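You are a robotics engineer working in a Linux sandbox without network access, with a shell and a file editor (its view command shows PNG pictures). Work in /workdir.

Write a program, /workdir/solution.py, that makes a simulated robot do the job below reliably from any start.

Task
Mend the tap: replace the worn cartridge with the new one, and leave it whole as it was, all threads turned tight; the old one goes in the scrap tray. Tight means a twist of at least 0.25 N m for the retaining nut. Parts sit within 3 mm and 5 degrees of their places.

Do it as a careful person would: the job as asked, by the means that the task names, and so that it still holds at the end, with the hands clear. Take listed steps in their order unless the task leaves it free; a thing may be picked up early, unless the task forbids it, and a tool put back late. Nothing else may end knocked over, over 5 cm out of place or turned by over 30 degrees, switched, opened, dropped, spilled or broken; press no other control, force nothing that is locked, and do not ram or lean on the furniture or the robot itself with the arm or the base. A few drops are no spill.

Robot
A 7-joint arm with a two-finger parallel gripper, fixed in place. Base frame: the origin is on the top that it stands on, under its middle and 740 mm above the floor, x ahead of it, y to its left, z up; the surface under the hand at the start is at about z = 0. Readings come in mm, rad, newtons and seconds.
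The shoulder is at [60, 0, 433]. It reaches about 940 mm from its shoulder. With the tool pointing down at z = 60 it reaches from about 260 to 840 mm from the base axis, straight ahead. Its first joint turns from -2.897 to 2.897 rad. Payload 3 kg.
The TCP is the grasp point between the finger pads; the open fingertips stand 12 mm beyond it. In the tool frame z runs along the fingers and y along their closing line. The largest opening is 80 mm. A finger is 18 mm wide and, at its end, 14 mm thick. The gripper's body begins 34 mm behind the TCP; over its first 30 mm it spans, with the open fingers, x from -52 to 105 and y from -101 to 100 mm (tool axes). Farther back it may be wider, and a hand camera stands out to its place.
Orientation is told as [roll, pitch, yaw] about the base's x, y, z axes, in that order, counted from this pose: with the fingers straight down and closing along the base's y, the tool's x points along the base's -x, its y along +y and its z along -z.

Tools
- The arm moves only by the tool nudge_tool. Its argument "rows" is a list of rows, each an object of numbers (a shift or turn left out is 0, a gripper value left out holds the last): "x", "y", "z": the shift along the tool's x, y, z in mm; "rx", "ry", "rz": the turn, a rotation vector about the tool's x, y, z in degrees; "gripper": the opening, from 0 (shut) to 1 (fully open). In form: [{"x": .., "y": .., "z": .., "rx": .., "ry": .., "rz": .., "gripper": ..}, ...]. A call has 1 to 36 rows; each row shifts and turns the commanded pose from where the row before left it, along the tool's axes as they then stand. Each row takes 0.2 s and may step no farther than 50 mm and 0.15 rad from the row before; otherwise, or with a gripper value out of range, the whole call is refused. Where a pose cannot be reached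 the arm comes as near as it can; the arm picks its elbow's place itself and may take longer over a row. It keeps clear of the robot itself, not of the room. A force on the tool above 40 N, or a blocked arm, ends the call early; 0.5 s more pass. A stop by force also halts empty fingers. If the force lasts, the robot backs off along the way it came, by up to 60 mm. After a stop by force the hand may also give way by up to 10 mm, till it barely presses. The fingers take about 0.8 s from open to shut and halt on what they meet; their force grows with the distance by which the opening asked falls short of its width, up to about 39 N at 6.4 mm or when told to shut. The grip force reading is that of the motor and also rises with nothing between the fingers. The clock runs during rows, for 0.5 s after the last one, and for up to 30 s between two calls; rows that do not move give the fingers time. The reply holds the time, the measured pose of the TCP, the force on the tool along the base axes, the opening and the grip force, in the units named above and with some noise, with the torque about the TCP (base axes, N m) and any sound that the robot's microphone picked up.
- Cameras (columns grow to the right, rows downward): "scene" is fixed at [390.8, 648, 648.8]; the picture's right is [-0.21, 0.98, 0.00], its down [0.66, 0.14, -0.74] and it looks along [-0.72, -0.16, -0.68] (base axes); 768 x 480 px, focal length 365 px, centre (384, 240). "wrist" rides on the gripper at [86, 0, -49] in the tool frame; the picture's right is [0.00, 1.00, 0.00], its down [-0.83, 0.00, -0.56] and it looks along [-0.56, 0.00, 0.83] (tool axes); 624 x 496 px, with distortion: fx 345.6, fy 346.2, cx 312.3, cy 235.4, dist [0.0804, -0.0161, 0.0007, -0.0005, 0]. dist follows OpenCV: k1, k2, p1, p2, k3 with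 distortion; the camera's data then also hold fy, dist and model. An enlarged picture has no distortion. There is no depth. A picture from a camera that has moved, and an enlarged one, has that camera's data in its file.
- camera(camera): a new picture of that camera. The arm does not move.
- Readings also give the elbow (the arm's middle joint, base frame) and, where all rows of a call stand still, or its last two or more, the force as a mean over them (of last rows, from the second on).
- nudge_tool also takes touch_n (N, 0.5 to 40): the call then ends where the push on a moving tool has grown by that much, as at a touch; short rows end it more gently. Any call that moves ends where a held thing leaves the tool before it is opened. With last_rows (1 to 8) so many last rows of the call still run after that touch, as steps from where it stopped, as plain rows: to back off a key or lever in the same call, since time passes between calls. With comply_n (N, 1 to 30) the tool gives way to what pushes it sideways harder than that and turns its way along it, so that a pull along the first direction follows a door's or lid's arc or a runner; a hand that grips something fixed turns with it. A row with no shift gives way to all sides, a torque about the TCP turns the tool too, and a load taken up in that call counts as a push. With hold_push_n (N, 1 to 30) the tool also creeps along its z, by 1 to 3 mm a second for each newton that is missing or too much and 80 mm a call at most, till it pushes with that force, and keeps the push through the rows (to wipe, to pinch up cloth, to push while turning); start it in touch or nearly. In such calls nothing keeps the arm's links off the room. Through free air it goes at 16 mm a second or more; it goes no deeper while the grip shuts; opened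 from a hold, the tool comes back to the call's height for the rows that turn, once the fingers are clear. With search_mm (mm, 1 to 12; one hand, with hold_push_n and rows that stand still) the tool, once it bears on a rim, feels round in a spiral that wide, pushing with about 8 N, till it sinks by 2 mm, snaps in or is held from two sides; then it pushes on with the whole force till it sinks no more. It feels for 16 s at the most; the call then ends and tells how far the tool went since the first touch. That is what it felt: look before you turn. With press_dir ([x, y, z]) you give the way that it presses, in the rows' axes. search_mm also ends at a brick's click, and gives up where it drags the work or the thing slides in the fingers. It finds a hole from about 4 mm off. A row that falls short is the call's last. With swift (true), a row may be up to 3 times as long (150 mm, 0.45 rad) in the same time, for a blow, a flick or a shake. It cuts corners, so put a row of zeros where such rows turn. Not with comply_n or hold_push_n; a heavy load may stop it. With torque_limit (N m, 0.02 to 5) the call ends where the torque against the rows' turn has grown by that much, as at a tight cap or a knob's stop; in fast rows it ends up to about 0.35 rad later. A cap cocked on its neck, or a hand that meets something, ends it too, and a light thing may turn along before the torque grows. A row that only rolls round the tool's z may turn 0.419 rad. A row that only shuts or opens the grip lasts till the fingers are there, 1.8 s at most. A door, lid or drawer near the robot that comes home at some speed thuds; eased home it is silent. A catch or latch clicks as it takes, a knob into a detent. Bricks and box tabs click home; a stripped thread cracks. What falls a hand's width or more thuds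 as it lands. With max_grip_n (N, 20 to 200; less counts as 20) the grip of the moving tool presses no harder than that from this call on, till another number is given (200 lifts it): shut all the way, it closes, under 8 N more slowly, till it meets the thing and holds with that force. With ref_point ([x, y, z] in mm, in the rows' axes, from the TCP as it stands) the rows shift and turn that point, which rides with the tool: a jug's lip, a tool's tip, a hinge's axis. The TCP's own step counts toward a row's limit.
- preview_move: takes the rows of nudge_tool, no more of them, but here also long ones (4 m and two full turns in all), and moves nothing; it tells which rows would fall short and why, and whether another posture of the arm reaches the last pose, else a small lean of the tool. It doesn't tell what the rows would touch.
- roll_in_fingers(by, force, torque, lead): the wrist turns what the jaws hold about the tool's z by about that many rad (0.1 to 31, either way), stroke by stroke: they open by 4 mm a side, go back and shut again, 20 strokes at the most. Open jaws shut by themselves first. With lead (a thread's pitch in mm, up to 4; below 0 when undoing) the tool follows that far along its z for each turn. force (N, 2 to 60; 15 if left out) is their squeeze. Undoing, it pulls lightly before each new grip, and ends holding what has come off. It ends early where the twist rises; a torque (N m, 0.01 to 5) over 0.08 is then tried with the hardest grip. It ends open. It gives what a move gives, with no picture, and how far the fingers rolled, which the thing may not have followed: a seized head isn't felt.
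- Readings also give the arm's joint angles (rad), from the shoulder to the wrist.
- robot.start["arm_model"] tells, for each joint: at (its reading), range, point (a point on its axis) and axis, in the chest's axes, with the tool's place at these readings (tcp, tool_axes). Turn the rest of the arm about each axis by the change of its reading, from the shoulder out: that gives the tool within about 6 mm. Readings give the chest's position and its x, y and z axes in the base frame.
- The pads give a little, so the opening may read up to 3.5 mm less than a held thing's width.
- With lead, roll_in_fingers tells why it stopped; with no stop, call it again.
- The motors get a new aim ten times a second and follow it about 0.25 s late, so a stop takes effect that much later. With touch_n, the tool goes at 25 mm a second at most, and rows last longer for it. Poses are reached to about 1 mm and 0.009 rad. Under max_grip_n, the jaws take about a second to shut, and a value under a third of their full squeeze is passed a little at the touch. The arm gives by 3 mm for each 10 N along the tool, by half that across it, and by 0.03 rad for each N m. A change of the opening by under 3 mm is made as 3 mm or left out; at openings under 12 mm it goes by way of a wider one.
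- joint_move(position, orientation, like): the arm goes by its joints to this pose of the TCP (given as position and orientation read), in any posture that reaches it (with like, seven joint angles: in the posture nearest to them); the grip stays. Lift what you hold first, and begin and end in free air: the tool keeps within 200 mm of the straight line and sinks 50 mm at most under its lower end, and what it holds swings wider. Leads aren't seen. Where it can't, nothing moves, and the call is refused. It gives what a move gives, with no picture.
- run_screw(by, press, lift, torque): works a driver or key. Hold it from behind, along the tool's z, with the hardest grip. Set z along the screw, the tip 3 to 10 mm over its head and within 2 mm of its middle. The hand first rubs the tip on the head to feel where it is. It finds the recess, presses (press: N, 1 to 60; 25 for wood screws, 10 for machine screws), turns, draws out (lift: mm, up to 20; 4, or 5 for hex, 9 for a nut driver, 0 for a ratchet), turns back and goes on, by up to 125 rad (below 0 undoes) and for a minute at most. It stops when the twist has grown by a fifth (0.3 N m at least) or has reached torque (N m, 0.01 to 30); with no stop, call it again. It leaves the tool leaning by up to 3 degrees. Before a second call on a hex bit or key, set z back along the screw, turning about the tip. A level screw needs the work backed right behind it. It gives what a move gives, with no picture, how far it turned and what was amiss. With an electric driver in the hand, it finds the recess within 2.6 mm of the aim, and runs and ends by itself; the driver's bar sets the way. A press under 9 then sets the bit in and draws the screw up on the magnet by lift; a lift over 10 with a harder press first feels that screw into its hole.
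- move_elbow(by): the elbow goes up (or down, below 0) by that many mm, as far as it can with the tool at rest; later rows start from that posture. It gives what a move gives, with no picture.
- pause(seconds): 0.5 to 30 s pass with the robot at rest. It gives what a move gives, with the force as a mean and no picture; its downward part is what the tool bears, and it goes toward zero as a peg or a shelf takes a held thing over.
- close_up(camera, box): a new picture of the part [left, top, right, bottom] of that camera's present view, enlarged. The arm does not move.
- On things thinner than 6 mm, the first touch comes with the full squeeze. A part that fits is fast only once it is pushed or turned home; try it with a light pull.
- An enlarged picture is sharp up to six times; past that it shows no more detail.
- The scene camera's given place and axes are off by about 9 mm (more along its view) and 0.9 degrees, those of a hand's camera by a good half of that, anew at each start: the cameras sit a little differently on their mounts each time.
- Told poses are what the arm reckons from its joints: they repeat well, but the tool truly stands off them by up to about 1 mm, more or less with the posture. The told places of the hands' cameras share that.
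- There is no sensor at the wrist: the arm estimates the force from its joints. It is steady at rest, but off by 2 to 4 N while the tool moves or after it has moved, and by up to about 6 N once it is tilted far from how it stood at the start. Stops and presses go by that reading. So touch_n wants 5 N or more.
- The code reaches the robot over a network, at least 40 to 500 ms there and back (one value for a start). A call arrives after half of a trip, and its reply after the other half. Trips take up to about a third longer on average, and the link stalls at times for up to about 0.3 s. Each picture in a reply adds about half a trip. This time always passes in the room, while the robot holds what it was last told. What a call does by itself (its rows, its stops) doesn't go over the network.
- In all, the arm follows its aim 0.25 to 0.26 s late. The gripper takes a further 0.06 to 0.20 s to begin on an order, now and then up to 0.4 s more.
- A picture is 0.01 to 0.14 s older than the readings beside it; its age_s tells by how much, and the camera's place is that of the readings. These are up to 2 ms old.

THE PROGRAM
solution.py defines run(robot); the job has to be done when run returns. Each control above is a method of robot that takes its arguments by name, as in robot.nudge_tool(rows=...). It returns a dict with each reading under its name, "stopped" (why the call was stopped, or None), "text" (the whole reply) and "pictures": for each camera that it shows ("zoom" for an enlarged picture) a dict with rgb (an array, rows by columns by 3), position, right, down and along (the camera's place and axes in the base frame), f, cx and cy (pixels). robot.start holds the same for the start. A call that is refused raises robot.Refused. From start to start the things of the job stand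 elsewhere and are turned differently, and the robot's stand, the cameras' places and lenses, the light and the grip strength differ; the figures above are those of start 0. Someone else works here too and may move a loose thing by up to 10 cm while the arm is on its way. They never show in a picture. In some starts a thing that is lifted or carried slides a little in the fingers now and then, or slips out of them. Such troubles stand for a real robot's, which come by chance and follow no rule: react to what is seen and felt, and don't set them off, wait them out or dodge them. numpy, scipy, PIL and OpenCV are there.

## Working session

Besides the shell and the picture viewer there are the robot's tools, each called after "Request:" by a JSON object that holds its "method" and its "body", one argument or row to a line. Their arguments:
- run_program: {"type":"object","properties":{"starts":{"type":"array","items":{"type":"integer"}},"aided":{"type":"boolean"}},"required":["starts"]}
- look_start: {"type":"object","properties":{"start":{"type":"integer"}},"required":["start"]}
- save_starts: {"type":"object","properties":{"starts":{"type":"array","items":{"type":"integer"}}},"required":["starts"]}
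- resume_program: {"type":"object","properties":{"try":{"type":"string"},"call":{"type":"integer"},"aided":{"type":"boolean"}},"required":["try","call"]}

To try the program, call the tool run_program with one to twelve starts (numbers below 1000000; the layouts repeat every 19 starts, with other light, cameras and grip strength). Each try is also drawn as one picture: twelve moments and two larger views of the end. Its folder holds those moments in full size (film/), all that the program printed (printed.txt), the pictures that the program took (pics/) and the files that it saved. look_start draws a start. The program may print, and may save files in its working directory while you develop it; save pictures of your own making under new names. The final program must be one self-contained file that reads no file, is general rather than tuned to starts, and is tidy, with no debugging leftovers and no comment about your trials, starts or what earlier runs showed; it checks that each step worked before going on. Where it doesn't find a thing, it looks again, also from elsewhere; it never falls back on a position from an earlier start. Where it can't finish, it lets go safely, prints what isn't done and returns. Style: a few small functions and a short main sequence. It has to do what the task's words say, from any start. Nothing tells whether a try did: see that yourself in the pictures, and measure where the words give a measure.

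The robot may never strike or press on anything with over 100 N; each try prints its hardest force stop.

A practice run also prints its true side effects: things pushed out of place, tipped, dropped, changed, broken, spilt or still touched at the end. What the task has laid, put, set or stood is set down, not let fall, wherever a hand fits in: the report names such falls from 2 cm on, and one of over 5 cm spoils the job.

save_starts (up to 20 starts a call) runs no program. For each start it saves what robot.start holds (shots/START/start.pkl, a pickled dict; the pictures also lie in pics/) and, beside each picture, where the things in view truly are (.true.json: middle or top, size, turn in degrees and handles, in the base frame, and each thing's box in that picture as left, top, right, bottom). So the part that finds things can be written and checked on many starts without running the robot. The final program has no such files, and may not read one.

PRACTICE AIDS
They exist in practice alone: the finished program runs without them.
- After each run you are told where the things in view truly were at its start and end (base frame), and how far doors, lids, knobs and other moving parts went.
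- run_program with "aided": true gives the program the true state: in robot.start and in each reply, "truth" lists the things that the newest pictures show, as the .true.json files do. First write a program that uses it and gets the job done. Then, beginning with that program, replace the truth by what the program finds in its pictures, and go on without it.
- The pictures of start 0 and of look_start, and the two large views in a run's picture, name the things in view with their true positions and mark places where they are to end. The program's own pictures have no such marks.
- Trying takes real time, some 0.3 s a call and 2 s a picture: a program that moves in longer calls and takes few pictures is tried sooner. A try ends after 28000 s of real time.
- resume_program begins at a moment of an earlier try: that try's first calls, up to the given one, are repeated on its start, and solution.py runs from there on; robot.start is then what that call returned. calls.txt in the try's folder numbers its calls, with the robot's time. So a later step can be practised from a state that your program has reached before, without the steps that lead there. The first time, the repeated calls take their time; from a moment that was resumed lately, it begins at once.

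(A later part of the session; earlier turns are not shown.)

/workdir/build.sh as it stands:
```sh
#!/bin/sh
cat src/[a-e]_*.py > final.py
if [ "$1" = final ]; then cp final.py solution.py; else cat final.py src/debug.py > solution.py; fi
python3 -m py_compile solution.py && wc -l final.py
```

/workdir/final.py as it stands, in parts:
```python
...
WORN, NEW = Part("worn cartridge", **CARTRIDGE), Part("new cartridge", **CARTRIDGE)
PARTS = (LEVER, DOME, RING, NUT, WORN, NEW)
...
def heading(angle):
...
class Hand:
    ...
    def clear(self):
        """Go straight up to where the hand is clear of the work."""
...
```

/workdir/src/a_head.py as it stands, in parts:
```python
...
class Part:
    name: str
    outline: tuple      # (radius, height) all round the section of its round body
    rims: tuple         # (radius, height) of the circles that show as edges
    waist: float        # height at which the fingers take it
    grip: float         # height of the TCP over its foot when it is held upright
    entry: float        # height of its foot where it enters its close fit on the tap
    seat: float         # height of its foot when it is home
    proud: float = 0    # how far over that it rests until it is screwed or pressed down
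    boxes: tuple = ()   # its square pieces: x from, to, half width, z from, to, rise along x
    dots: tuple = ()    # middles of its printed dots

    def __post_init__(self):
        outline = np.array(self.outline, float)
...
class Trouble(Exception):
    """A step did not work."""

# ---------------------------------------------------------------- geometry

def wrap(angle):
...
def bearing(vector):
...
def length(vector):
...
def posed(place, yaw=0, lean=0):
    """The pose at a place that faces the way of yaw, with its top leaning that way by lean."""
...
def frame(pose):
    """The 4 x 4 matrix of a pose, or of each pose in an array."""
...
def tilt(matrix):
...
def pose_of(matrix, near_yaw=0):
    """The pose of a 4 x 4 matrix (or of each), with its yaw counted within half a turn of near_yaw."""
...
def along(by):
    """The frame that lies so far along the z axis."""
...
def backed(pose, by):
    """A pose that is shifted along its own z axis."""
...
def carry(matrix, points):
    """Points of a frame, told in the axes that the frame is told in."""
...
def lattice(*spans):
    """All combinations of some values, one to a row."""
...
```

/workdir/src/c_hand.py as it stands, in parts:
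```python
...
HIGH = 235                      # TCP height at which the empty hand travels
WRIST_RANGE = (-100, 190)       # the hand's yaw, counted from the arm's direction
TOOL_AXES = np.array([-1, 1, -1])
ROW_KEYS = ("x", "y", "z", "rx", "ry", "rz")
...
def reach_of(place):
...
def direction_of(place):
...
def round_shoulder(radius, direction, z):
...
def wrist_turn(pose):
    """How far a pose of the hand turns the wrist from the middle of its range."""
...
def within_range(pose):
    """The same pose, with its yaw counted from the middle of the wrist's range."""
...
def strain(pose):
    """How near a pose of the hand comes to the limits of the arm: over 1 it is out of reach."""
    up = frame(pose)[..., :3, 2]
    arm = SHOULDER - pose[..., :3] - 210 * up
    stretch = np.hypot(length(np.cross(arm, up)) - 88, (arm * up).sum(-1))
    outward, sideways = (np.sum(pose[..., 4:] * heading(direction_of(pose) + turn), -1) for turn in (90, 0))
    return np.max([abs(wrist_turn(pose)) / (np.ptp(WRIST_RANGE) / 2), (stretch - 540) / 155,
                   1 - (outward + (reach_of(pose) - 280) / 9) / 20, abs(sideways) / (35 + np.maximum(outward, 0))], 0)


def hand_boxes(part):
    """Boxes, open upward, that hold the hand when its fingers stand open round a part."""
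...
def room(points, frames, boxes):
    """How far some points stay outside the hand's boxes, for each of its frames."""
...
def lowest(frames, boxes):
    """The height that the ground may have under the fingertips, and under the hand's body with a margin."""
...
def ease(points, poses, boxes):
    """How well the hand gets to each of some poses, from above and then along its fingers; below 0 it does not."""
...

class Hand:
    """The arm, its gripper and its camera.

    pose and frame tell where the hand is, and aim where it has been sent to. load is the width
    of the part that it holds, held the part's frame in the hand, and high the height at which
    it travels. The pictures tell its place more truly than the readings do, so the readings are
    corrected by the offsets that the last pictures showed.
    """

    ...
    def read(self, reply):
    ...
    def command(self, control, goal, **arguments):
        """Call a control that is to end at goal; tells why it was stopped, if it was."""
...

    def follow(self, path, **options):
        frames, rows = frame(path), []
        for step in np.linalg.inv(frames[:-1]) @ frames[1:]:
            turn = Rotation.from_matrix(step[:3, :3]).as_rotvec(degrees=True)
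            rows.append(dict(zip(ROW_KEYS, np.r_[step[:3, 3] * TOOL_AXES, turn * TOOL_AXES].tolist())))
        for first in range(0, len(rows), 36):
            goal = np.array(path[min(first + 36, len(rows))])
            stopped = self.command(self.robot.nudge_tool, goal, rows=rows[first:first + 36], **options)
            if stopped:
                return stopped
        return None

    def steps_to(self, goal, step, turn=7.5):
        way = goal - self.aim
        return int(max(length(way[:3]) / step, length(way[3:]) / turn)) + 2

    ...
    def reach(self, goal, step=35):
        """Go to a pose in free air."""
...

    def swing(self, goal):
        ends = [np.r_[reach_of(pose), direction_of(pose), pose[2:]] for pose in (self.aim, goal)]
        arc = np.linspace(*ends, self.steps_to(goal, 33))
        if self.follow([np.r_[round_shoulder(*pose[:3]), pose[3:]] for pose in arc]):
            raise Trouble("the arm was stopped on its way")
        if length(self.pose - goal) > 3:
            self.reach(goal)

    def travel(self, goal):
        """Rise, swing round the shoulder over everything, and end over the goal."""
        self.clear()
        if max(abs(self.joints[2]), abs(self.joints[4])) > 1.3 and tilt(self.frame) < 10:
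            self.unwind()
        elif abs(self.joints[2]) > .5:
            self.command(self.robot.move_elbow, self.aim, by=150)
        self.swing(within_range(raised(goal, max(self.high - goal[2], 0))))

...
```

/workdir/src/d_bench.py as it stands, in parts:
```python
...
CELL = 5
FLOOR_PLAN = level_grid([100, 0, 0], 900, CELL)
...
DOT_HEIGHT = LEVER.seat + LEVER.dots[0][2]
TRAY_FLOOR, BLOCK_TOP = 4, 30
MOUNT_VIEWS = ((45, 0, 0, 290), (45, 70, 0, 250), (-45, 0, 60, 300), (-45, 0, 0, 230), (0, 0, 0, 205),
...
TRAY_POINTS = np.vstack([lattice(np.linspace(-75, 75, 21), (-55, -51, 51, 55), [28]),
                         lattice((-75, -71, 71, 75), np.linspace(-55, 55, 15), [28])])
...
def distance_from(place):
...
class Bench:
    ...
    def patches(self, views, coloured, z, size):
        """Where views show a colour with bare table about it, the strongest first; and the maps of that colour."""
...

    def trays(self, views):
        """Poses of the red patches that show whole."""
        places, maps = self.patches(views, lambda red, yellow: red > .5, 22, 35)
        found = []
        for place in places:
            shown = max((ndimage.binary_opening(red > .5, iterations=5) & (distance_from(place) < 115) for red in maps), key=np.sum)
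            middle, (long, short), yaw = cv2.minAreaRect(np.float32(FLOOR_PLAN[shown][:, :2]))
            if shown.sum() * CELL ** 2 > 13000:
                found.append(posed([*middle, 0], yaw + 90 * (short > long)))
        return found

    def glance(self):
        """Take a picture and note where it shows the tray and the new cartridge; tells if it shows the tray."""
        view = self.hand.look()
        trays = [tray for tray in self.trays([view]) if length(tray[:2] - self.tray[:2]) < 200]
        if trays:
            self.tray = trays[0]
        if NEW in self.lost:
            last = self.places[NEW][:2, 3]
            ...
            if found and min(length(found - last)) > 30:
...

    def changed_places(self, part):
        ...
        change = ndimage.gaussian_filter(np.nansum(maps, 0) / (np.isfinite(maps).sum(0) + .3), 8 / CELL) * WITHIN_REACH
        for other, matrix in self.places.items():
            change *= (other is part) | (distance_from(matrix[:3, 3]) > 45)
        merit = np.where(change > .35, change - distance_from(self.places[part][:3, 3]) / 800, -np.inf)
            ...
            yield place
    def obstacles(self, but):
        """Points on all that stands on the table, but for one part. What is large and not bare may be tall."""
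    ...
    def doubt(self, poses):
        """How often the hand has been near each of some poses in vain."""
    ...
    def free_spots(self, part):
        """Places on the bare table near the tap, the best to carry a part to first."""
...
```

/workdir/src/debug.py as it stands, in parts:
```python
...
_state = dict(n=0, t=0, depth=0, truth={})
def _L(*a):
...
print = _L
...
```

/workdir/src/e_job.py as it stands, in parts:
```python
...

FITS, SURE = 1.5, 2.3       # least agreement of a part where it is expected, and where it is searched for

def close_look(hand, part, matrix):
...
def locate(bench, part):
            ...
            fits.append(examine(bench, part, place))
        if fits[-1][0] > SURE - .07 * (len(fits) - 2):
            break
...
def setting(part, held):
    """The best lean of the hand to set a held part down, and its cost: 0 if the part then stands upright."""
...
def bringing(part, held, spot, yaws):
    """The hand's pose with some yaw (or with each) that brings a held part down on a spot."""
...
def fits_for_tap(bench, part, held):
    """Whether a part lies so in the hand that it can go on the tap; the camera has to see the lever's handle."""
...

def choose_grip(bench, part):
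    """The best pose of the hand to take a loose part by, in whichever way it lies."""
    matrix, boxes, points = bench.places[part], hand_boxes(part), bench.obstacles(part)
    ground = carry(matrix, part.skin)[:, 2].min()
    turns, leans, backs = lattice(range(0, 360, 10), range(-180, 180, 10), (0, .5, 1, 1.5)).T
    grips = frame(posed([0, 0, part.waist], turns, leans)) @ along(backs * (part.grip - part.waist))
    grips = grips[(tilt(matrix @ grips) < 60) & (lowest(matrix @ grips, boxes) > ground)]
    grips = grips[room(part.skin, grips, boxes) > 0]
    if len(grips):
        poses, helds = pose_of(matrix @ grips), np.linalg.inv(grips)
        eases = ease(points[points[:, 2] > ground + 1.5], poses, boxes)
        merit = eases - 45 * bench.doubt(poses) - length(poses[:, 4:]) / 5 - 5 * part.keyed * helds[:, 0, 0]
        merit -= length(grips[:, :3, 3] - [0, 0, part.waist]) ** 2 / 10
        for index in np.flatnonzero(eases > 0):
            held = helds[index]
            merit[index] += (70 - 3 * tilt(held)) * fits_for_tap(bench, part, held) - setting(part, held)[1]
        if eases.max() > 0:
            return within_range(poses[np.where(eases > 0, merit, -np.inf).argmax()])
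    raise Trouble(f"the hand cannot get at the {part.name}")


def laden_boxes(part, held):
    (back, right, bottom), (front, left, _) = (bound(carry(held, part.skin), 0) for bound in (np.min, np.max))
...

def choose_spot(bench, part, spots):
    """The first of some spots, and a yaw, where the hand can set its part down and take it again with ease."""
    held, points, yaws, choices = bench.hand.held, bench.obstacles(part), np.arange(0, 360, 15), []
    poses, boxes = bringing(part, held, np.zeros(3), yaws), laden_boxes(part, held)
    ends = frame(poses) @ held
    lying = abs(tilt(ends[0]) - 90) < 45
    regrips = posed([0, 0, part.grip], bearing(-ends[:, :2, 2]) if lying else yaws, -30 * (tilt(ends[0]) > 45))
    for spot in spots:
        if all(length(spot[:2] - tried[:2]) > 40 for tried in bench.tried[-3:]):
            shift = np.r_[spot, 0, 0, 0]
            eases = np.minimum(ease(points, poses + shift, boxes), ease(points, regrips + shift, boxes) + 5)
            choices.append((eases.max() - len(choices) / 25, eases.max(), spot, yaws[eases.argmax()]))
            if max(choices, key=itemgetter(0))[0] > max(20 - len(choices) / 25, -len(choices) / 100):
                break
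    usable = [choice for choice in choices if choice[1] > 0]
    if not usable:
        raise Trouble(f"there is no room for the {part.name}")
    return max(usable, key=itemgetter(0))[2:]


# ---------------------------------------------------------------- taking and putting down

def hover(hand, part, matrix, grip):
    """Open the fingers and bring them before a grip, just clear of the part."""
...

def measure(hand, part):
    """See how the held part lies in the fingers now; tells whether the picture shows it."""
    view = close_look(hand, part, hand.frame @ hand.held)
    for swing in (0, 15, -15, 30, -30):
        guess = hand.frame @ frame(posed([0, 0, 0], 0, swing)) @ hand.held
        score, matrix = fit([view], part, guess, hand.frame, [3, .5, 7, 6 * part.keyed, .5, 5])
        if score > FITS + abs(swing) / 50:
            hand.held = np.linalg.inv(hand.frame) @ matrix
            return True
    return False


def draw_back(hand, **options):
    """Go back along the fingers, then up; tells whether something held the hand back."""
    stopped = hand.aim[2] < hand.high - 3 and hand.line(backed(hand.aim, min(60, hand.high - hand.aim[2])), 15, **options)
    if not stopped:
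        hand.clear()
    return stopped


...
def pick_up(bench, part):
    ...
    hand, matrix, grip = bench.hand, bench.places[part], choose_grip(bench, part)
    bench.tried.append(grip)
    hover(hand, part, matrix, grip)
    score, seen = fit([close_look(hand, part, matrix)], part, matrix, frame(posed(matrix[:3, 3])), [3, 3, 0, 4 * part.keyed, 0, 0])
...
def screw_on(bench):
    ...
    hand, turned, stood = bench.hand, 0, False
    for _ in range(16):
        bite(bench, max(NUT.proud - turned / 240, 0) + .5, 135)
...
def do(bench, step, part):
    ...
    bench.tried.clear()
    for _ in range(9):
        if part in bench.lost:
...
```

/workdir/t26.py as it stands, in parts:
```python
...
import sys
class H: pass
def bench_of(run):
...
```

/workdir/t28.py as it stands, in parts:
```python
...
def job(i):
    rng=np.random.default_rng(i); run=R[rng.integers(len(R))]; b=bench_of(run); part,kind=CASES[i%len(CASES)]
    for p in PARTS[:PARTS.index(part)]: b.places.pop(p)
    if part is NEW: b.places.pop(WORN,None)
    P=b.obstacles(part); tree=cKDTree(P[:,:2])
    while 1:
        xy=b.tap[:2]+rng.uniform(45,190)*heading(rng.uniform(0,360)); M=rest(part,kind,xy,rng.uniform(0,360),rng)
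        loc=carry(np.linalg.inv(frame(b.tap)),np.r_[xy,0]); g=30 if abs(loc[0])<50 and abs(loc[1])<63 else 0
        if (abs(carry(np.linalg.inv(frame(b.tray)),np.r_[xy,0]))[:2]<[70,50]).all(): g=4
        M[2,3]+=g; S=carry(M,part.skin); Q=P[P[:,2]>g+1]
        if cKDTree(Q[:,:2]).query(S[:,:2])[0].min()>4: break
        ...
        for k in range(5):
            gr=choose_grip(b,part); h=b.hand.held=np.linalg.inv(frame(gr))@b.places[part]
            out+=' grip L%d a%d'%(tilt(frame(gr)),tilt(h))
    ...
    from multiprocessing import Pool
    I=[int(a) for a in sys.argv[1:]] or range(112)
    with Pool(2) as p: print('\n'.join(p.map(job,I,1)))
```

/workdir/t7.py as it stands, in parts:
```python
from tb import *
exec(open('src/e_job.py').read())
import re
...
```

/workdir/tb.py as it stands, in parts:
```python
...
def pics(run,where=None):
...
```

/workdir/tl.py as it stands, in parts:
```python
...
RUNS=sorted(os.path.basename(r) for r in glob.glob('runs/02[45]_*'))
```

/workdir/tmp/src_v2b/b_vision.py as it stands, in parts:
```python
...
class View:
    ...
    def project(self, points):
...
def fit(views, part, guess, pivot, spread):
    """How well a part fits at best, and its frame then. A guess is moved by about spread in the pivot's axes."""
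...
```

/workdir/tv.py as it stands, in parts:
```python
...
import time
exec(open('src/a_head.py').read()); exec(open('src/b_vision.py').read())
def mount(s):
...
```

View /workdir/tmp/a.png

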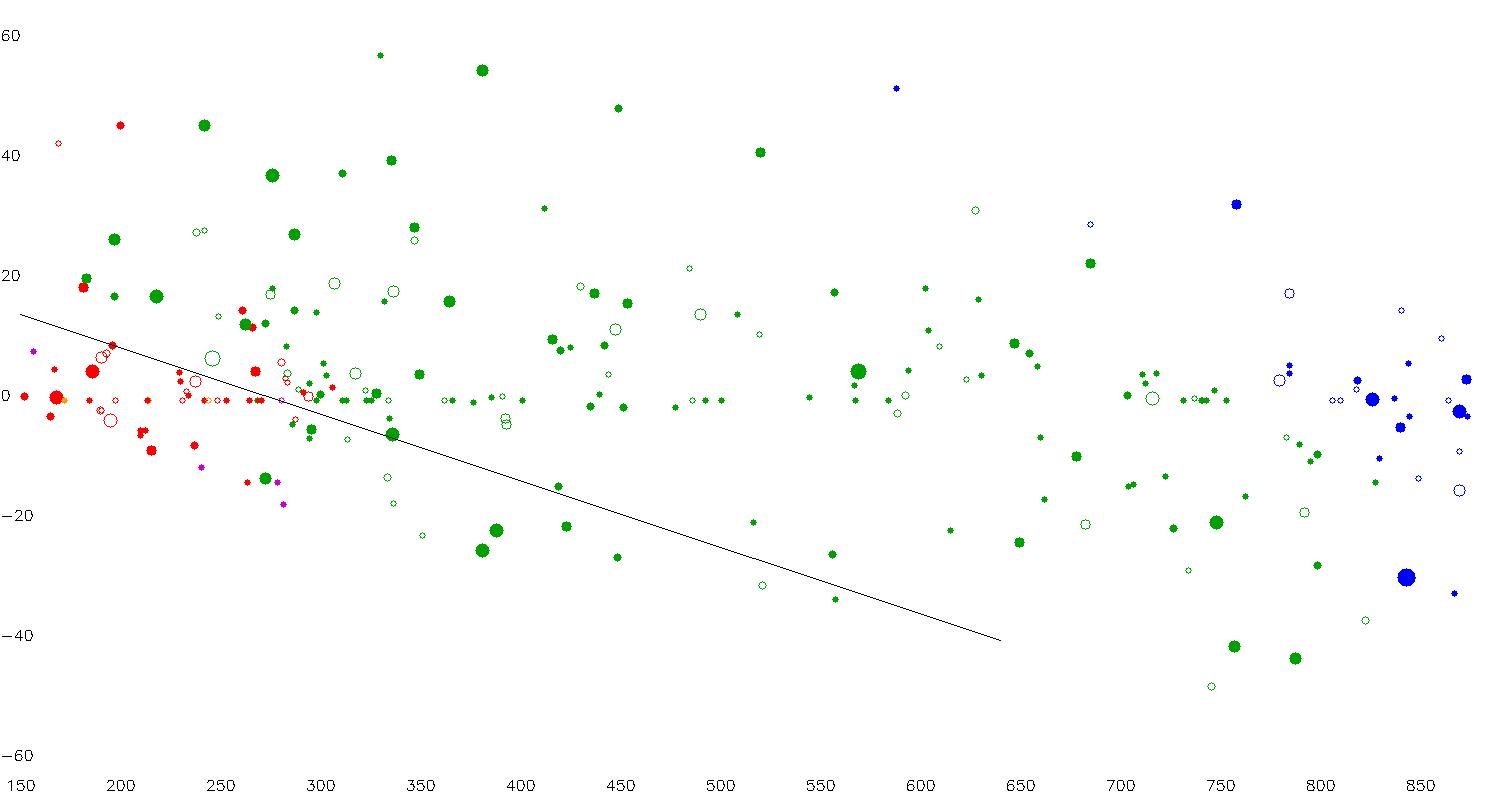

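```bash
cd /workdir; export OMP_NUM_THREADS=1
cat > ed.py <<'E'
A,B,C,D,E,G=('/workdir/src/'+n for n in('a_head.py','b_vision.py','c_hand.py','d_bench.py','e_job.py','debug.py'))
def sub(f,a,b):
    s=open(f).read(); assert s.count(a)==1,(f,s.count(a),a); open(f,'w').write(s.replace(a,b))
def cut(f,a,b,new):
    s=open(f).read(); i=s.index(a); j=s.index(b,i+1) if b else len(s); open(f,'w').write(s[:i]+new+s[j:])
E
python3 - <<'E'
from ed import *
import re
s=open(A).read(); s=re.sub(r'waist=[\d.]+, ','',s); s=s.replace("    waist: float        # height at which the fingers take it\n",""); open(A,'w').write(s)
sub(C,'''    return np.max([abs(wrist_turn(pose)) / (np.ptp(WRIST_RANGE) / 2), (stretch - 540) / 155,
                   1 - (outward + (reach_of(pose) - 280) / 9) / 20, abs(sideways) / (35 + np.maximum(outward, 0))], 0)''',
'''    least_outward = np.interp(reach_of(pose), (160, 200, 290, 350, 450), (35, 14, -4, -24, -50))
    return np.max([abs(wrist_turn(pose)) / (np.ptp(WRIST_RANGE) / 2), (stretch - 540) / 162,
                   1 - (outward - least_outward) / 35, abs(sideways) / (45 + np.maximum(outward, 0))], 0)''')
cut(C,'    def follow(','    def steps_to','''    def follow(self, path, **options):
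        for first in range(0, len(path) - 1, 36):
            piece = path[first:first + 37]
            stopped = self.command(self.robot.nudge_tool, piece[-1], rows=rows_along(piece), **options)
            if stopped:
                return stopped
        return None

''')
sub(C,'''class Hand:''','''def rows_along(path):
    """The rows that take the tool from each pose of a path to the next."""
    steps = np.linalg.inv(frame(path[:-1])) @ frame(path[1:])
    turns = Rotation.from_matrix(steps[:, :3, :3]).as_rotvec(degrees=True)
    return [dict(zip(ROW_KEYS, row)) for row in np.c_[steps[:, :3, 3] * TOOL_AXES, turns * TOOL_AXES].tolist()]


class Hand:''')
cut(C,'    def swing(','    def travel','''    def arc(self, goal):
        """A path round the shoulder."""
        ends = [np.r_[reach_of(pose), direction_of(pose), pose[2:]] for pose in (self.aim, goal)]
        return np.array([np.r_[round_shoulder(*pose[:3]), pose[3:]] for pose in np.linspace(*ends, self.steps_to(goal, 33))])

    def swing(self, goal):
        if self.follow(self.arc(goal)):
            raise Trouble("the arm was stopped on its way")
        if length(self.pose - goal) > 3:
            self.reach(goal)

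    def can_reach(self, goal):
        """Whether the arm can swing over a goal and come down to it."""
        goal = within_range(goal)
        before = backed(goal, 60)
        arc = self.arc(np.r_[before[:2], max(HIGH, before[2]), before[3:]])
        with suppress(self.robot.Refused):
            return "would fall short" not in self.robot.preview_move(rows=rows_along([*arc[:-1:3], arc[-1], before, goal]))
        return False

''')
cut(D,'    def trays(','    def glance','''    def trays(self, views):
        """Poses of the red patches that show whole and have the tray's size."""
        places, maps = self.patches(views, lambda red, yellow: red > .5, 22, 35)
        found = []
        for place, red in product(places, maps):
            shown = ndimage.binary_opening(red > .5, iterations=3) & (distance_from(place) < 125)
            middle, sides, yaw = cv2.minAreaRect(np.float32(FLOOR_PLAN[shown][:, :2]))
            misfit = length(np.sort(sides) - TRAY_SIZE)
            if misfit < 16 and shown.sum() * CELL ** 2 > .55 * np.prod(TRAY_SIZE):
                found.append((misfit, posed([*middle, 0], yaw + 90 * (sides[1] > sides[0]))))
        return [pose for _, pose in sorted(found, key=itemgetter(0))]

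''')
sub(D,'TRAY_FLOOR, BLOCK_TOP = 4, 30','TRAY_FLOOR, BLOCK_TOP, TRAY_SIZE = 4, 30, (107, 147)')
sub(D,'''        for other, matrix in self.places.items():
            change *=''','''        change *= ndimage.distance_transform_edt(~self.bare) * CELL < 85
        for other, matrix in self.places.items():
            change *=''')
sub(E,'FITS, SURE = 1.5, 2.3 ','FITS, SURE = 1.5, 2.0 ')
sub(E,'SURE - .07 *','SURE - .04 *')
cut(E,'def choose_grip','def laden_boxes','''def choose_grip(bench, part):
    """The best pose of the hand to take a loose part by, in whichever way it lies."""
    matrix, boxes, points = bench.places[part], hand_boxes(part), bench.obstacles(part)
    ground = carry(matrix, part.skin)[:, 2].min()
    turns, leans, backs = lattice(range(0, 360, 10), range(-180, 180, 10), (0, 4, 8, 12)).T
    grips = frame(posed([0, 0, part.grip - 8], turns, leans)) @ along(backs)
    able = (tilt(matrix @ grips) < 60) & (lowest(matrix @ grips, boxes) > ground)
    poses, helds = pose_of(matrix @ grips[able]), np.linalg.inv(grips[able])
    own, eases = room(part.skin, grips[able], boxes), ease(points[points[:, 2] > ground + 1.5], poses, boxes)
    merit = eases + 8 * own - length(poses[:, 4:]) / 5 - backs[able] ** 2 / 10 - 5 * part.keyed * helds[:, 0, 0]
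    able = (own > 0) & (eases > 0)
    merit = merit[able] + [(70 - 3 * tilt(held)) * fits_for_tap(bench, part, held) - setting(part, held)[1] for held in helds[able]]
    for _ in range(min(len(merit), 30)):
        bench.tried.append(poses[able][np.argmax(merit - 45 * bench.doubt(poses[able]))])
        if bench.hand.can_reach(bench.tried[-1]):
            return bench.tried[-1]
    raise Trouble(f"the hand cannot get at the {part.name}")


''')
cut(E,'def choose_spot','# ------','''def choose_spot(bench, part, spots):
    """One of the first of some spots, and a yaw, where the hand can set its part down and take it again with ease."""
    held, points, yaws = bench.hand.held, bench.obstacles(part), np.arange(0, 360, 15)
    poses, boxes = bringing(part, held, np.zeros(3), yaws), laden_boxes(part, held)
    ends = frame(poses) @ held
    lying = abs(tilt(ends[0]) - 90) < 45
    regrips = posed([0, 0, part.grip], bearing(-ends[:, :2, 2]) if lying else yaws, -30 * (tilt(ends[0]) > 45))
    best, choice = -np.inf, None
    for rank, spot in enumerate(spots):
        shift = np.r_[spot, 0, 0, 0]
        eases = np.minimum(ease(points, poses + shift, boxes), ease(points, regrips + shift, boxes) + 5)
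        merit = eases.max() - rank / 10 - 10 * sum(length(spot[:2] - tried[:2]) < 50 for tried in bench.tried)
        if eases.max() > 0 and merit > best and bench.hand.can_reach(poses[eases.argmax()] + shift):
            best, choice = merit, (spot, yaws[eases.argmax()])
        if best > 19 - rank / 10:
            break
    if choice is None:
        raise Trouble(f"there is no room for the {part.name}")
    return choice


''')
cut(E,'def measure(','def draw_back','''def measure(hand, part):
    """See how the held part lies in the fingers now; tells whether the picture shows it.

    One picture tells the distance poorly, so a small shift away from the camera is not believed.
    """
    view = close_look(hand, part, hand.frame @ hand.held)
    for swing in (0, 15, -15, 30, -30):
        held = frame(posed([0, 0, 0], 0, swing)) @ hand.held
        pivot = hand.frame @ frame(posed([0, 0, 0], 0, np.degrees(np.arctan2(held[0, 2], held[2, 2]))))
        score, matrix = fit([view], part, hand.frame @ held, pivot, [4, .5, 7, 6 * part.keyed, .5, 5])
        if abs((np.linalg.inv(pivot) @ matrix @ np.linalg.inv(held) @ np.linalg.inv(hand.frame) @ pivot)[0, 3]) < 2:
            matrix = fit([view], part, hand.frame @ held, pivot, [0, .5, 7, 6 * part.keyed, .5, 5])[1]
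        if score > FITS + abs(swing) / 50:
            hand.held = np.linalg.inv(hand.frame) @ matrix
            return True
    return False


''')
sub(E,'''    bench.tried.append(grip)
    hover(''','''    hover(''')
sub(E,'for _ in range(9):','for _ in range(16):')
sub(G,'''            else:
                o = {k''','''            elif name == "preview_move": _L("#%d preview" % _state["n"], str(r.get("would fall short", "ok"))[:90])
            else:
                o = {k''')
E
cat > t30.py <<'E'
from t26 import *
def job(run):
    b=bench_of(run); T=[t for v in b.vs for t in v.picture['truth'] if 'tray' in t['name']][0]; c=T.get('top',T.get('centre')); out=[]
    for n,v in [(0,None)]+list(pics(run,'glance')):
        tr=b.trays([v] if v else b.vs); px=v.project(carry(frame(posed([*c[:2],0],T['yaw'])),TRAY_POINTS)) if v else None
        whole=v is None or ((px>0)&(px<[624,380])).all()
        if tr: e=length(tr[0][:2]-c[:2]); a=abs(wrap(2*(tr[0][3]-T['yaw']))/2); out.append('.' if e<6 and a<4 else ' %d:%d/%d%s '%(n,e,a,'' if whole else 'p'))
        elif whole: out.append(' %d:MISS%s '%(n,'F' if v and 'find_tray' in v.picture['stack'] else ''))
    return run+' '+''.join(out)
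from multiprocessing import Pool
with Pool(2) as p: print('\n'.join(p.map(job,sorted(os.path.basename(r) for r in glob.glob('runs/028*'))+RUNS,1)))
E
./build.sh; time python3 t30.py 2>&1 | tail -30 | cut -c1-400
```

```text
1217 final.py
028_start38  0:MISS ...
028_start41 . 43:MISS  61:MISS  79:386/19p ...... 178:13/19 ..... 206:8/0 . 229:MISS ............ 295:10/2 ............. 387:8/0 . 410:MISS 
028_start47 . 79:188/28  141:MISS ............ 211:MISS .............. 302:MISS .............. 395:MISS ..
028_start51 . 49:13/2p  52:MISS  89:MISS  106:4/5p . 124:6/1p . 253:MISS  257:MISS  271:MISS . 304:34/36p  307:MISS  320:MISS  323:MISS .............. 409:MISS  440:12/10 ............................
028_start54 . 73:MISS  94:MISS  113:MISS  116:MISS  130:MISS  168:210/26p ............... 351:MISS ................ 468:MISS 
028_start56 . 46:MISS  64:MISS  86:MISS  108:MISS  111:MISS .. 217:4/4 ............ 307:4/4 ...... 323:6/0 ..... 397:4/4 ...... 413:MISS ...
024_start19 .
024_start21 .
025_start20 .
025_start22 .
025_start23 .
025_start24 .
025_start25  0:2/4 
025_start27 .
025_start29 .
025_start30 .
025_start31 .
025_start32 .
025_start33 .
025_start34 .
real	0m12.388s
user	0m20.876s
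sys	0m2.657s
```

```bash
cd /workdir; python3 show.py 4 400 028_start41:43 79 178 229 028_start47:79 141 211 028_start51:52 253 304 440 028_start56:86; python3 - <<'E'
from t26 import *
for run,ns in (('028_start38',[0]),('028_start41',[43,178,229]),('028_start47',[141,211]),('028_start51',[52,253,440]),('028_start56',[86])):
    b=bench_of(run)
    for n in ns:
        places,maps=b.patches([pic(run,n)] if n else b.vs,lambda red,yellow:red>.5,22,35)
        for place,red in product(places,maps):
            shown=ndimage.binary_opening(red>.5,iterations=3)&(distance_from(place)<125)
            if shown.any(): print(run,n,place,np.round(cv2.minAreaRect(np.float32(FLOOR_PLAN[shown][:,:2]))[1]),shown.sum()*25)
E
```

```text
028_start38 0 [ 75. 735.] [78. 49.] 3425
028_start38 0 [ 75. 735.] [122. 156.] 18575
028_start38 0 [ 75. 735.] [117. 160.] 18150
028_start41 43 [440. 305.] [168. 112.] 18100
028_start41 178 [415. 295.] [138. 117.] 8850
028_start41 229 [460. 295.] [170. 103.] 13025
028_start47 141 [440. 445.] [169. 117.] 18800
028_start47 211 [430. 485.] [163.  78.] 8875
028_start51 52 [520. 415.] [124. 128.] 13725
028_start51 253 [505. 405.] [160. 121.] 14900
028_start51 440 [530. 400.] [157. 104.] 10000
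028_start56 86 [370. 360.] [110. 172.] 17375
```

View /workdir/tmp/a.png

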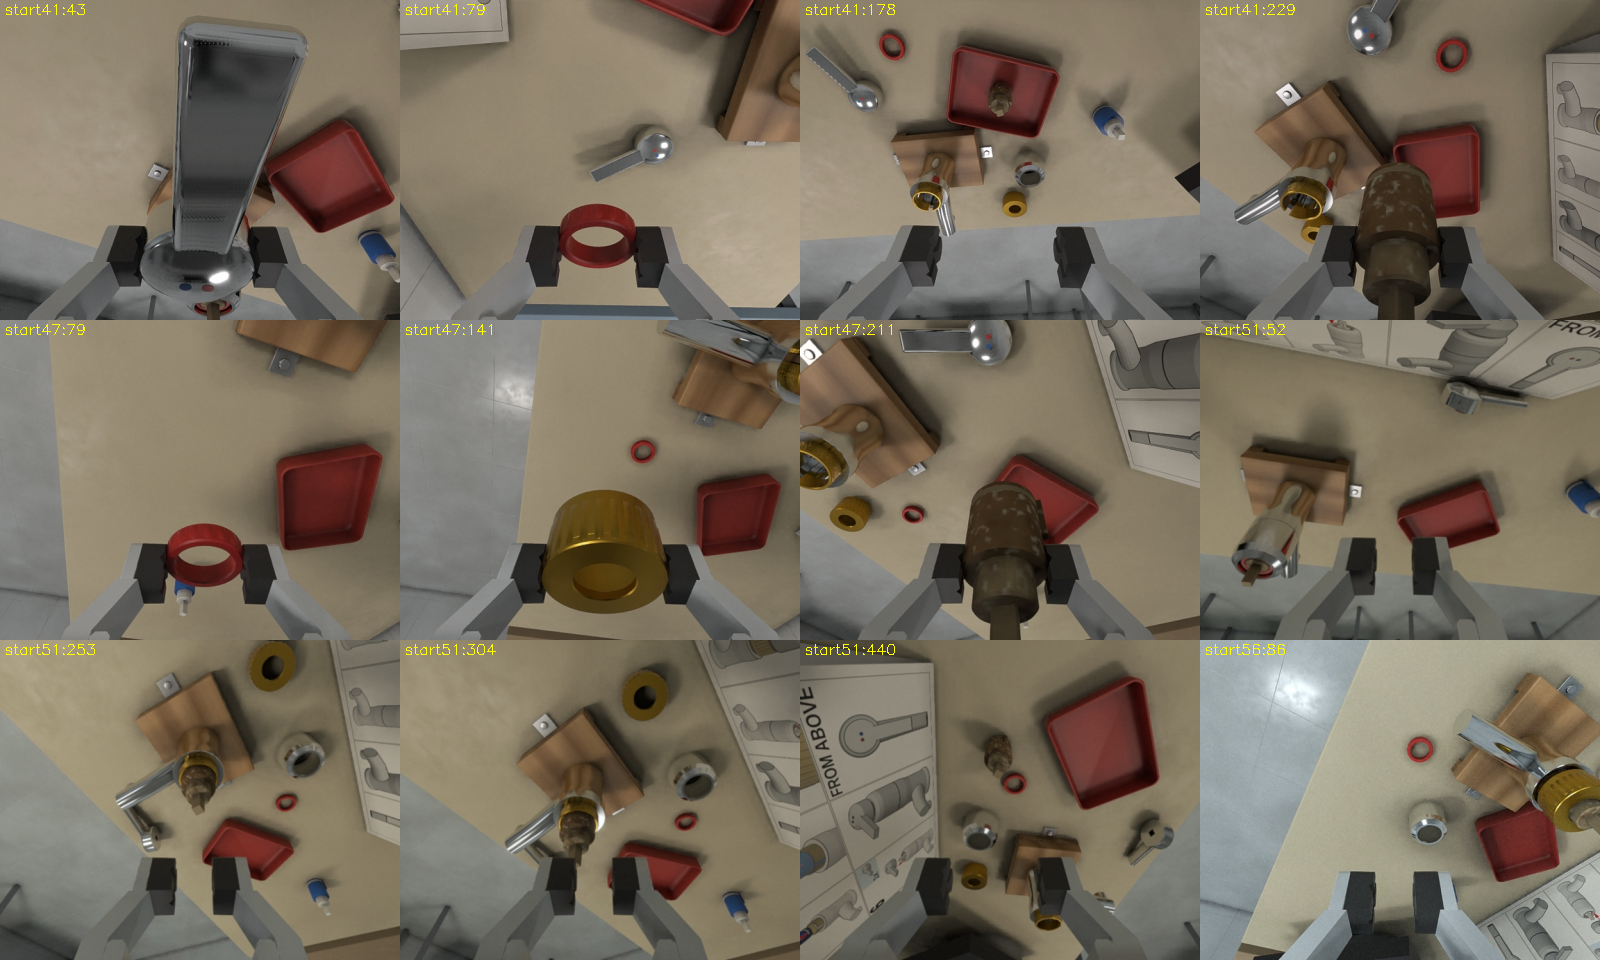

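```bash
cd /workdir; export OMP_NUM_THREADS=1
python3 - <<'E'
from ed import *
cut(D,'    def trays(','    def glance','''    def trays(self, views):
        """Poses of the red patches that show whole, well under the camera and in the tray's size."""
        places, maps = self.patches(views, lambda red, yellow: red > .5, 22, 35)
        found = []
        for place, (view, red) in product(places, zip(views, maps)):
            shown = ndimage.binary_opening(red > .5, iterations=2) & (distance_from(place) < 120)
            middle, sides, yaw = cv2.minAreaRect(np.float32(FLOOR_PLAN[shown][:, :2]))
            misfit = length(np.sort(sides) - TRAY_SIZE)
            if misfit < 22 and shown.sum() * CELL ** 2 > .7 * np.prod(TRAY_SIZE) and length(middle - view.eye[:2]) < view.eye[2]:
                found.append((misfit, posed([*middle, 0], yaw + 90 * (sides[1] > sides[0]))))
        return [pose for _, pose in sorted(found, key=itemgetter(0))]

''')
sub(D,'(107, 147)','(113, 153)')
E
sed -i "s/sorted(os.path.basename(r) for r in glob.glob('runs\/028\*'))+RUNS/sorted(os.path.basename(r) for r in glob.glob('runs\/02[68]*'))+RUNS/" t30.py;  python3 t30.py 2>&1 | tail -40 | cut -c1-400 | sed 's/:MISS / /g' | paste -sd' '
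```

```text
026_start1 . 026_start10 . 026_start12 . 026_start14 . 026_start15 . 026_start17 . 026_start2 . 026_start4 . 026_start5 . 026_start6 . 026_start7 . 026_start8 . 028_start38 .... 028_start41 . 43  61 ...... 178:MISSF ..... 206 . 229:20/19 ...... 267:MISSF ..... 295 ....... 356:MISSF ..... 387 . 410:18/19  028_start47 . 79  141 ............ 211 .............. 302 .............. 395 .. 028_start51 . 52  89 .. 124:7/3p . 253  257  271 . 307  320  323 .......... 368 ... 409  440 ........... 487 ............. 581 .. 028_start54 . 54:7/0p  73  94  113  116  130 ............... 351 ................ 468  028_start56 . 46 . 86  108  111 .. 217:MISSF ...... 233 ..... 307:MISSF ...... 323 ..... 397:MISSF ...... 413 ... 024_start19 . 024_start21 . 025_start20 . 025_start22 . 025_start23 . 025_start24 . 025_start25 . 025_start27 . 025_start29 . 025_start30 . 025_start31 . 025_start32 . 025_start33 . 025_start34 .
```

```bash
cd /workdir; export OMP_NUM_THREADS=1
sed -i 's/^class H: pass/class H:\n    def can_reach(s,p): return True/' t26.py
python3 - <<'E'
from ed import *
f='/workdir/t28.py'
sub(f,"    for p in PARTS[:PARTS.index(part)]: b.places.pop(p)\n    if part is NEW: b.places.pop(WORN,None)\n","""    for p in PARTS[:min(PARTS.index(part),4)]:
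        b.hand.held=along(-p.grip)@frame(posed([0,0,0],180)); spot,yaw=choose_spot(b,p,b.free_spots(p)); b.places[p]=frame(posed(spot,yaw+180))
    if part is NEW: b.places.pop(WORN,None)
""")
sub(f,"rng.uniform(45,190)*heading(rng.uniform(0,360))","rng.uniform(45,240)*heading(rng.uniform(0,360))")
sub(f,"        M[2,3]+=g;","        if loc[0]>200 or reach_of(xy)<170 or (abs(xy-[-27,47])<180).all(): continue\n        M[2,3]+=g;")
sub(f,"            gr=choose_grip(b,part);","            b.tried.clear(); gr=choose_grip(b,part);")
sub(f,"range(112)","range(140)")
E
sed -i 's/> \.7 \* np.prod/> .75 * np.prod/' src/d_bench.py; ./build.sh; nohup python3 t28.py > tmp/t28.txt 2>&1 &
```

```text
1217 final.py
```

Request:
{"method": "run_program", "body": {
  "starts": [41,47,51,54,56,58,59,62,64,68,72,73],
  "aided": true
}}

```text
start 41: the program ran to its end; ended at 713 s after 410 calls; force stops 0; side effects: none; picture: runs/030_start41/film.png
truly, at the start (base frame, mm): new cartridge middle [280.0, 224.0, 37.0], turned -50.0 degrees; cover dome middle [443.0, 462.0, 126.0], turned -135.0 degrees; mixer lever middle [421.0, 484.0, 167.0], turned -135.0 degrees; scrap tray top [436.0, 302.0, 4.0], turned -154.0 degrees; scrap tray middle [436.0, 302.0, 14.0], turned -154.0 degrees; tap leaflet middle [512.0, 46.0, 133.0], turned -143.0 degrees
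truly, at the end (base frame, mm): cover dome middle [443.0, 462.0, 126.0], turned -175.0 degrees; mixer lever middle [421.0, 484.0, 167.0], turned -135.0 degrees; worn cartridge middle [436.0, 303.0, 41.0], turned -125.0 degrees; scrap tray top [436.0, 302.0, 4.0], turned -154.0 degrees; scrap tray middle [436.0, 302.0, 14.0], turned -154.0 degrees
362 Trying again, as the new cartridge does not lie right in the fingers.
returned

start 47: the program ran to its end; ended at 813 s after 411 calls; force stops 0; side effects: none; picture: runs/030_start47/film.png
truly, at the start (base frame, mm): new cartridge middle [689.0, 513.0, 37.0], turned 20.0 degrees; cover dome middle [370.0, 209.0, 126.0], turned 45.0 degrees; mixer lever middle [392.0, 188.0, 167.0], turned 45.0 degrees; scrap tray top [440.0, 451.0, 4.0], turned -107.0 degrees
truly, at the end (base frame, mm): cover dome middle [370.0, 209.0, 126.0], turned 49.0 degrees; mixer lever middle [391.0, 188.0, 167.0], turned 44.0 degrees; worn cartridge middle [438.0, 451.0, 41.0], turned -34.0 degrees; scrap tray top [440.0, 451.0, 4.0], turned -107.0 degrees; scrap tray middle [440.0, 451.0, 14.0], turned -107.0 degrees; tap leaflet middle [131.0, 475.0, 133.0], turned 45.0 degrees
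428 Trying again, as the new cartridge does not lie right in the fingers.
returned

start 51: the program ran to its end; ended at 673 s after 452 calls; force stops 2, the hardest at 40 N; side effects: none; picture: runs/030_start51/film.png
truly, at the start (base frame, mm): new cartridge middle [592.0, 601.0, 37.0], turned -127.0 degrees; cover dome middle [335.0, 245.0, 126.0], turned 45.0 degrees; mixer lever middle [356.0, 224.0, 167.0], turned 45.0 degrees; scrap tray top [526.0, 399.0, 4.0], turned -99.0 degrees; tap leaflet middle [206.0, 518.0, 133.0], turned 45.0 degrees; scrap tray middle [526.0, 399.0, 14.0], turned -99.0 degrees
truly, at the end (base frame, mm): cover dome middle [335.0, 245.0, 126.0], turned 32.0 degrees; mixer lever middle [356.0, 224.0, 167.0], turned 45.0 degrees; worn cartridge middle [525.0, 399.0, 41.0], turned -41.0 degrees; scrap tray top [526.0, 399.0, 4.0], turned -99.0 degrees; tap leaflet middle [206.0, 518.0, 133.0], turned 45.0 degrees; scrap tray middle [526.0, 399.0, 14.0], turned -99.0 degrees
330 Trying again, as the new cartridge does not lie right in the fingers.
returned

start 54: the program ran to its end; ended at 937 s after 530 calls; force stops 1, the hardest at 40 N; side effects: none; picture: runs/030_start54/film.png
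truly, at the start (base frame, mm): new cartridge middle [812.0, -105.0, 37.0], turned -30.0 degrees; cover dome middle [410.0, -114.0, 126.0], turned 0.0 degrees; mixer lever middle [410.0, -144.0, 167.0], turned 0.0 degrees; scrap tray top [621.0, -20.0, 4.0], turned -154.0 degrees
truly, at the end (base frame, mm): cover dome middle [410.0, -114.0, 126.0], turned 77.0 degrees; mixer lever middle [410.0, -144.0, 167.0], turned 1.0 degrees; worn cartridge middle [623.0, -20.0, 41.0], turned 78.0 degrees; scrap tray top [621.0, -20.0, 4.0], turned -154.0 degrees; scrap tray middle [621.0, -20.0, 14.0], turned -154.0 degrees
463 Trying again, as the new cartridge does not go in.
683 Trying again, as the limiter ring has been moved.
764 Trying again, as the arm did not get to a place.
returned

start 56: the program ran to its end; ended at 670 s after 408 calls; force stops 0; side effects: none; picture: runs/030_start56/film.png
truly, at the start (base frame, mm): new cartridge middle [237.0, 260.0, 37.0], turned -41.0 degrees; cover dome middle [372.0, 533.0, 126.0], turned -135.0 degrees; mixer lever middle [351.0, 554.0, 167.0], turned -135.0 degrees; scrap tray top [373.0, 360.0, 4.0], turned -79.0 degrees; tap leaflet middle [489.0, 131.0, 133.0], turned -139.0 degrees; scrap tray middle [373.0, 360.0, 14.0], turned -79.0 degrees
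truly, at the end (base frame, mm): cover dome middle [372.0, 533.0, 126.0], turned 75.0 degrees; mixer lever middle [351.0, 555.0, 167.0], turned -135.0 degrees; scrap tray middle [373.0, 360.0, 14.0], turned -79.0 degrees
363 Trying again, as the retaining nut has been moved.
returned

start 58: the program ran to its end; ended at 592 s after 381 calls; force stops 1, the hardest at 40 N; side effects: none; picture: runs/030_start58/film.png
truly, at the start (base frame, mm): new cartridge middle [629.0, 501.0, 37.0], turned -31.0 degrees; cover dome middle [406.0, 174.0, 126.0], turned 45.0 degrees; mixer lever middle [427.0, 153.0, 167.0], turned 45.0 degrees; scrap tray top [585.0, 315.0, 4.0], turned -97.0 degrees
truly, at the end (base frame, mm): cover dome middle [406.0, 174.0, 126.0], turned 42.0 degrees; mixer lever middle [427.0, 153.0, 166.0], turned 45.0 degrees; worn cartridge middle [585.0, 314.0, 41.0], turned -27.0 degrees; scrap tray top [585.0, 315.0, 4.0], turned -97.0 degrees; scrap tray middle [585.0, 315.0, 14.0], turned -97.0 degrees; tap leaflet middle [199.0, 409.0, 133.0], turned 28.0 degrees
returned

start 59: the program ran to its end; ended at 600 s after 378 calls; force stops 0; side effects: none; picture: runs/030_start59/film.png
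truly, at the start (base frame, mm): new cartridge middle [668.0, -182.0, 37.0], turned -41.0 degrees; cover dome middle [360.0, -264.0, 126.0], turned 0.0 degrees; mixer lever middle [360.0, -294.0, 167.0], turned 0.0 degrees; scrap tray top [529.0, -261.0, 4.0], turned -114.0 degrees; tap leaflet middle [471.0, 104.0, 133.0], turned 2.0 degrees; scrap tray middle [529.0, -261.0, 14.0], turned -114.0 degrees
truly, at the end (base frame, mm): cover dome middle [360.0, -264.0, 126.0], turned -6.0 degrees; mixer lever middle [360.0, -294.0, 167.0], turned 1.0 degrees; worn cartridge middle [530.0, -261.0, 41.0], turned -34.0 degrees; scrap tray top [529.0, -261.0, 4.0], turned -114.0 degrees; scrap tray middle [529.0, -261.0, 14.0], turned -114.0 degrees; tap leaflet middle [471.0, 104.0, 133.0], turned 2.0 degrees
returned

start 62: the program ran to its end; ended at 790 s after 429 calls; force stops 0; side effects: none; picture: runs/030_start62/film.png
truly, at the start (base frame, mm): new cartridge middle [663.0, -261.0, 37.0], turned -60.0 degrees; cover dome middle [410.0, -214.0, 126.0], turned 0.0 degrees; mixer lever middle [410.0, -244.0, 167.0], turned 0.0 degrees; scrap tray top [604.0, -131.0, 4.0], turned -18.0 degrees; tap leaflet middle [540.0, 125.0, 133.0], turned -4.0 degrees
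truly, at the end (base frame, mm): cover dome middle [410.0, -214.0, 126.0], turned 4.0 degrees; mixer lever middle [410.0, -244.0, 167.0], turned -1.0 degrees; worn cartridge middle [607.0, -132.0, 41.0], turned 48.0 degrees; scrap tray top [604.0, -131.0, 4.0], turned -18.0 degrees; scrap tray middle [604.0, -131.0, 14.0], turned -18.0 degrees; tap leaflet middle [540.0, 125.0, 133.0], turned -4.0 degrees
424 Trying again, as the retaining nut has been moved.
returned

start 64: the program ran to its end; ended at 1596 s after 940 calls; force stops 0; side effects: none; picture: runs/030_start64/film.png
truly, at the start (base frame, mm): new cartridge middle [288.0, 201.0, 37.0], turned -16.0 degrees; cover dome middle [370.0, 139.0, 126.0], turned 45.0 degrees; mixer lever middle [392.0, 117.0, 167.0], turned 45.0 degrees
truly, at the end (base frame, mm): new cartridge middle [372.0, 138.0, 129.0], turned 43.0 degrees; limiter ring middle [370.0, 138.0, 140.0], turned 55.0 degrees; retaining nut middle [370.0, 139.0, 122.0], turned -176.0 degrees; cover dome middle [534.0, 103.0, 22.0], turned 36.0 degrees; mixer lever middle [377.0, -58.0, 15.0], turned -15.0 degrees; worn cartridge middle [451.0, 288.0, 41.0], turned 21.0 degrees; scrap tray top [450.0, 287.0, 4.0], turned -35.0 degrees; scrap tray middle [450.0, 287.0, 14.0], turned -35.0 degrees; tap leaflet middle [339.0, 488.0, 133.0], turned 46.0 degrees
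393 Trying again, as a part slipped out of the fingers.
681 Trying again, as the limiter ring is not home.
733 Trying again, as the limiter ring is not home.
794 Trying again, as the limiter ring is not home.
847 Trying again, as the limiter ring is not home.
902 Trying again, as the limiter ring is not home.
953 Trying again, as the limiter ring is not home.
1005 Trying again, as the limiter ring is not home.
1099 Trying again, as the limiter ring is not home.
1152 Trying again, as the limiter ring is not home.
1220 Trying again, as the limiter ring is not home.
1290 Trying again, as the limiter ring is not home.
1351 Trying again, as the limiter ring is not home.
1412 Trying again, as the limiter ring is not home.
1472 Trying again, as the limiter ring is not home.
1525 Trying again, as the limiter ring is not home.
1593 Trying again, as the limiter ring is not home.
1595 Stopped, as the limiter ring is not home. Not done: refit the limiter ring, refit the dome, refit the lever
returned

start 68: the program ran to its end; ended at 696 s after 395 calls; force stops 0; side effects: none; picture: runs/030_start68/film.png
truly, at the start (base frame, mm): new cartridge middle [556.0, 563.0, 37.0], turned -137.0 degrees; cover dome middle [335.0, 245.0, 126.0], turned 45.0 degrees; mixer lever middle [356.0, 224.0, 167.0], turned 45.0 degrees; scrap tray top [457.0, 439.0, 4.0], turned 57.0 degrees
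truly, at the end (base frame, mm): cover dome middle [335.0, 245.0, 126.0], turned 137.0 degrees; mixer lever middle [356.0, 224.0, 167.0], turned 45.0 degrees; worn cartridge middle [458.0, 440.0, 41.0], turned 94.0 degrees; scrap tray top [457.0, 439.0, 4.0], turned 57.0 degrees; scrap tray middle [457.0, 439.0, 14.0], turned 57.0 degrees; tap leaflet middle [175.0, 545.0, 133.0], turned 46.0 degrees
returned

start 72: the program ran to its end; ended at 776 s after 403 calls; force stops 0; side effects: none; picture: runs/030_start72/film.png
truly, at the start (base frame, mm): new cartridge middle [48.0, 361.0, 37.0], turned -103.0 degrees; cover dome middle [301.0, 604.0, 126.0], turned -135.0 degrees; mixer lever middle [280.0, 625.0, 167.0], turned -135.0 degrees; scrap tray top [197.0, 444.0, 4.0], turned 145.0 degrees; tap leaflet middle [479.0, 269.0, 133.0], turned -139.0 degrees; scrap tray middle [197.0, 444.0, 14.0], turned 145.0 degrees
truly, at the end (base frame, mm): cover dome middle [301.0, 604.0, 126.0], turned 63.0 degrees; mixer lever middle [281.0, 626.0, 167.0], turned -138.0 degrees; worn cartridge middle [198.0, 447.0, 41.0], turned 157.0 degrees; scrap tray top [197.0, 444.0, 4.0], turned 145.0 degrees; scrap tray middle [197.0, 444.0, 14.0], turned 145.0 degrees; tap leaflet middle [479.0, 269.0, 133.0], turned -139.0 degrees
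700 Trying again, as the lever does not lie right in the fingers.
returned

start 73: the program ran to its end; ended at 1328 s after 780 calls; force stops 0; side effects: none; picture: runs/030_start73/film.png
truly, at the start (base frame, mm): new cartridge middle [812.0, -105.0, 37.0], turned -30.0 degrees; cover dome middle [410.0, -114.0, 126.0], turned 0.0 degrees; mixer lever middle [410.0, -144.0, 167.0], turned 0.0 degrees; scrap tray top [621.0, -20.0, 4.0], turned -154.0 degrees
truly, at the end (base frame, mm): new cartridge middle [410.0, -116.0, 129.0], turned -1.0 degrees; limiter ring middle [410.0, -114.0, 140.0], turned -3.0 degrees; retaining nut middle [410.0, -114.0, 122.0], turned 160.0 degrees; cover dome middle [326.0, -269.0, 22.0], turned -7.0 degrees; mixer lever middle [385.0, 57.0, 15.0], turned -150.0 degrees; worn cartridge middle [623.0, -21.0, 41.0], turned 79.0 degrees; scrap tray top [621.0, -20.0, 4.0], turned -154.0 degrees; scrap tray middle [621.0, -20.0, 14.0], turned -154.0 degrees
255 Trying again, as a part slipped out of the fingers.
621 Trying again, as the dome does not lie right in the fingers.
667 Trying again, as the dome does not lie right in the fingers.
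705 Trying again, as the dome does not lie right in the fingers.
743 Trying again, as the dome does not lie right in the fingers.
782 Trying again, as the dome does not lie right in the fingers.
815 Trying again, as the dome has been moved.
866 Trying again, as the dome does not lie right in the fingers.
908 Trying again, as the dome does not lie right in the fingers.
981 Trying again, as the dome does not lie right in the fingers.
1026 Trying again, as the dome does not lie right in the fingers.
1075 Trying again, as the dome does not lie right in the fingers.
1120 Trying again, as the dome does not lie right in the fingers.
1167 Trying again, as the dome does not lie right in the fingers.
1204 Trying again, as the dome has been moved.
1253 Trying again, as the dome does not lie right in the fingers.
1298 Trying again, as the dome does not lie right in the fingers.
1328 Stopped, as the dome does not lie right in the fingers. Not done: refit the dome, refit the lever
returned
```

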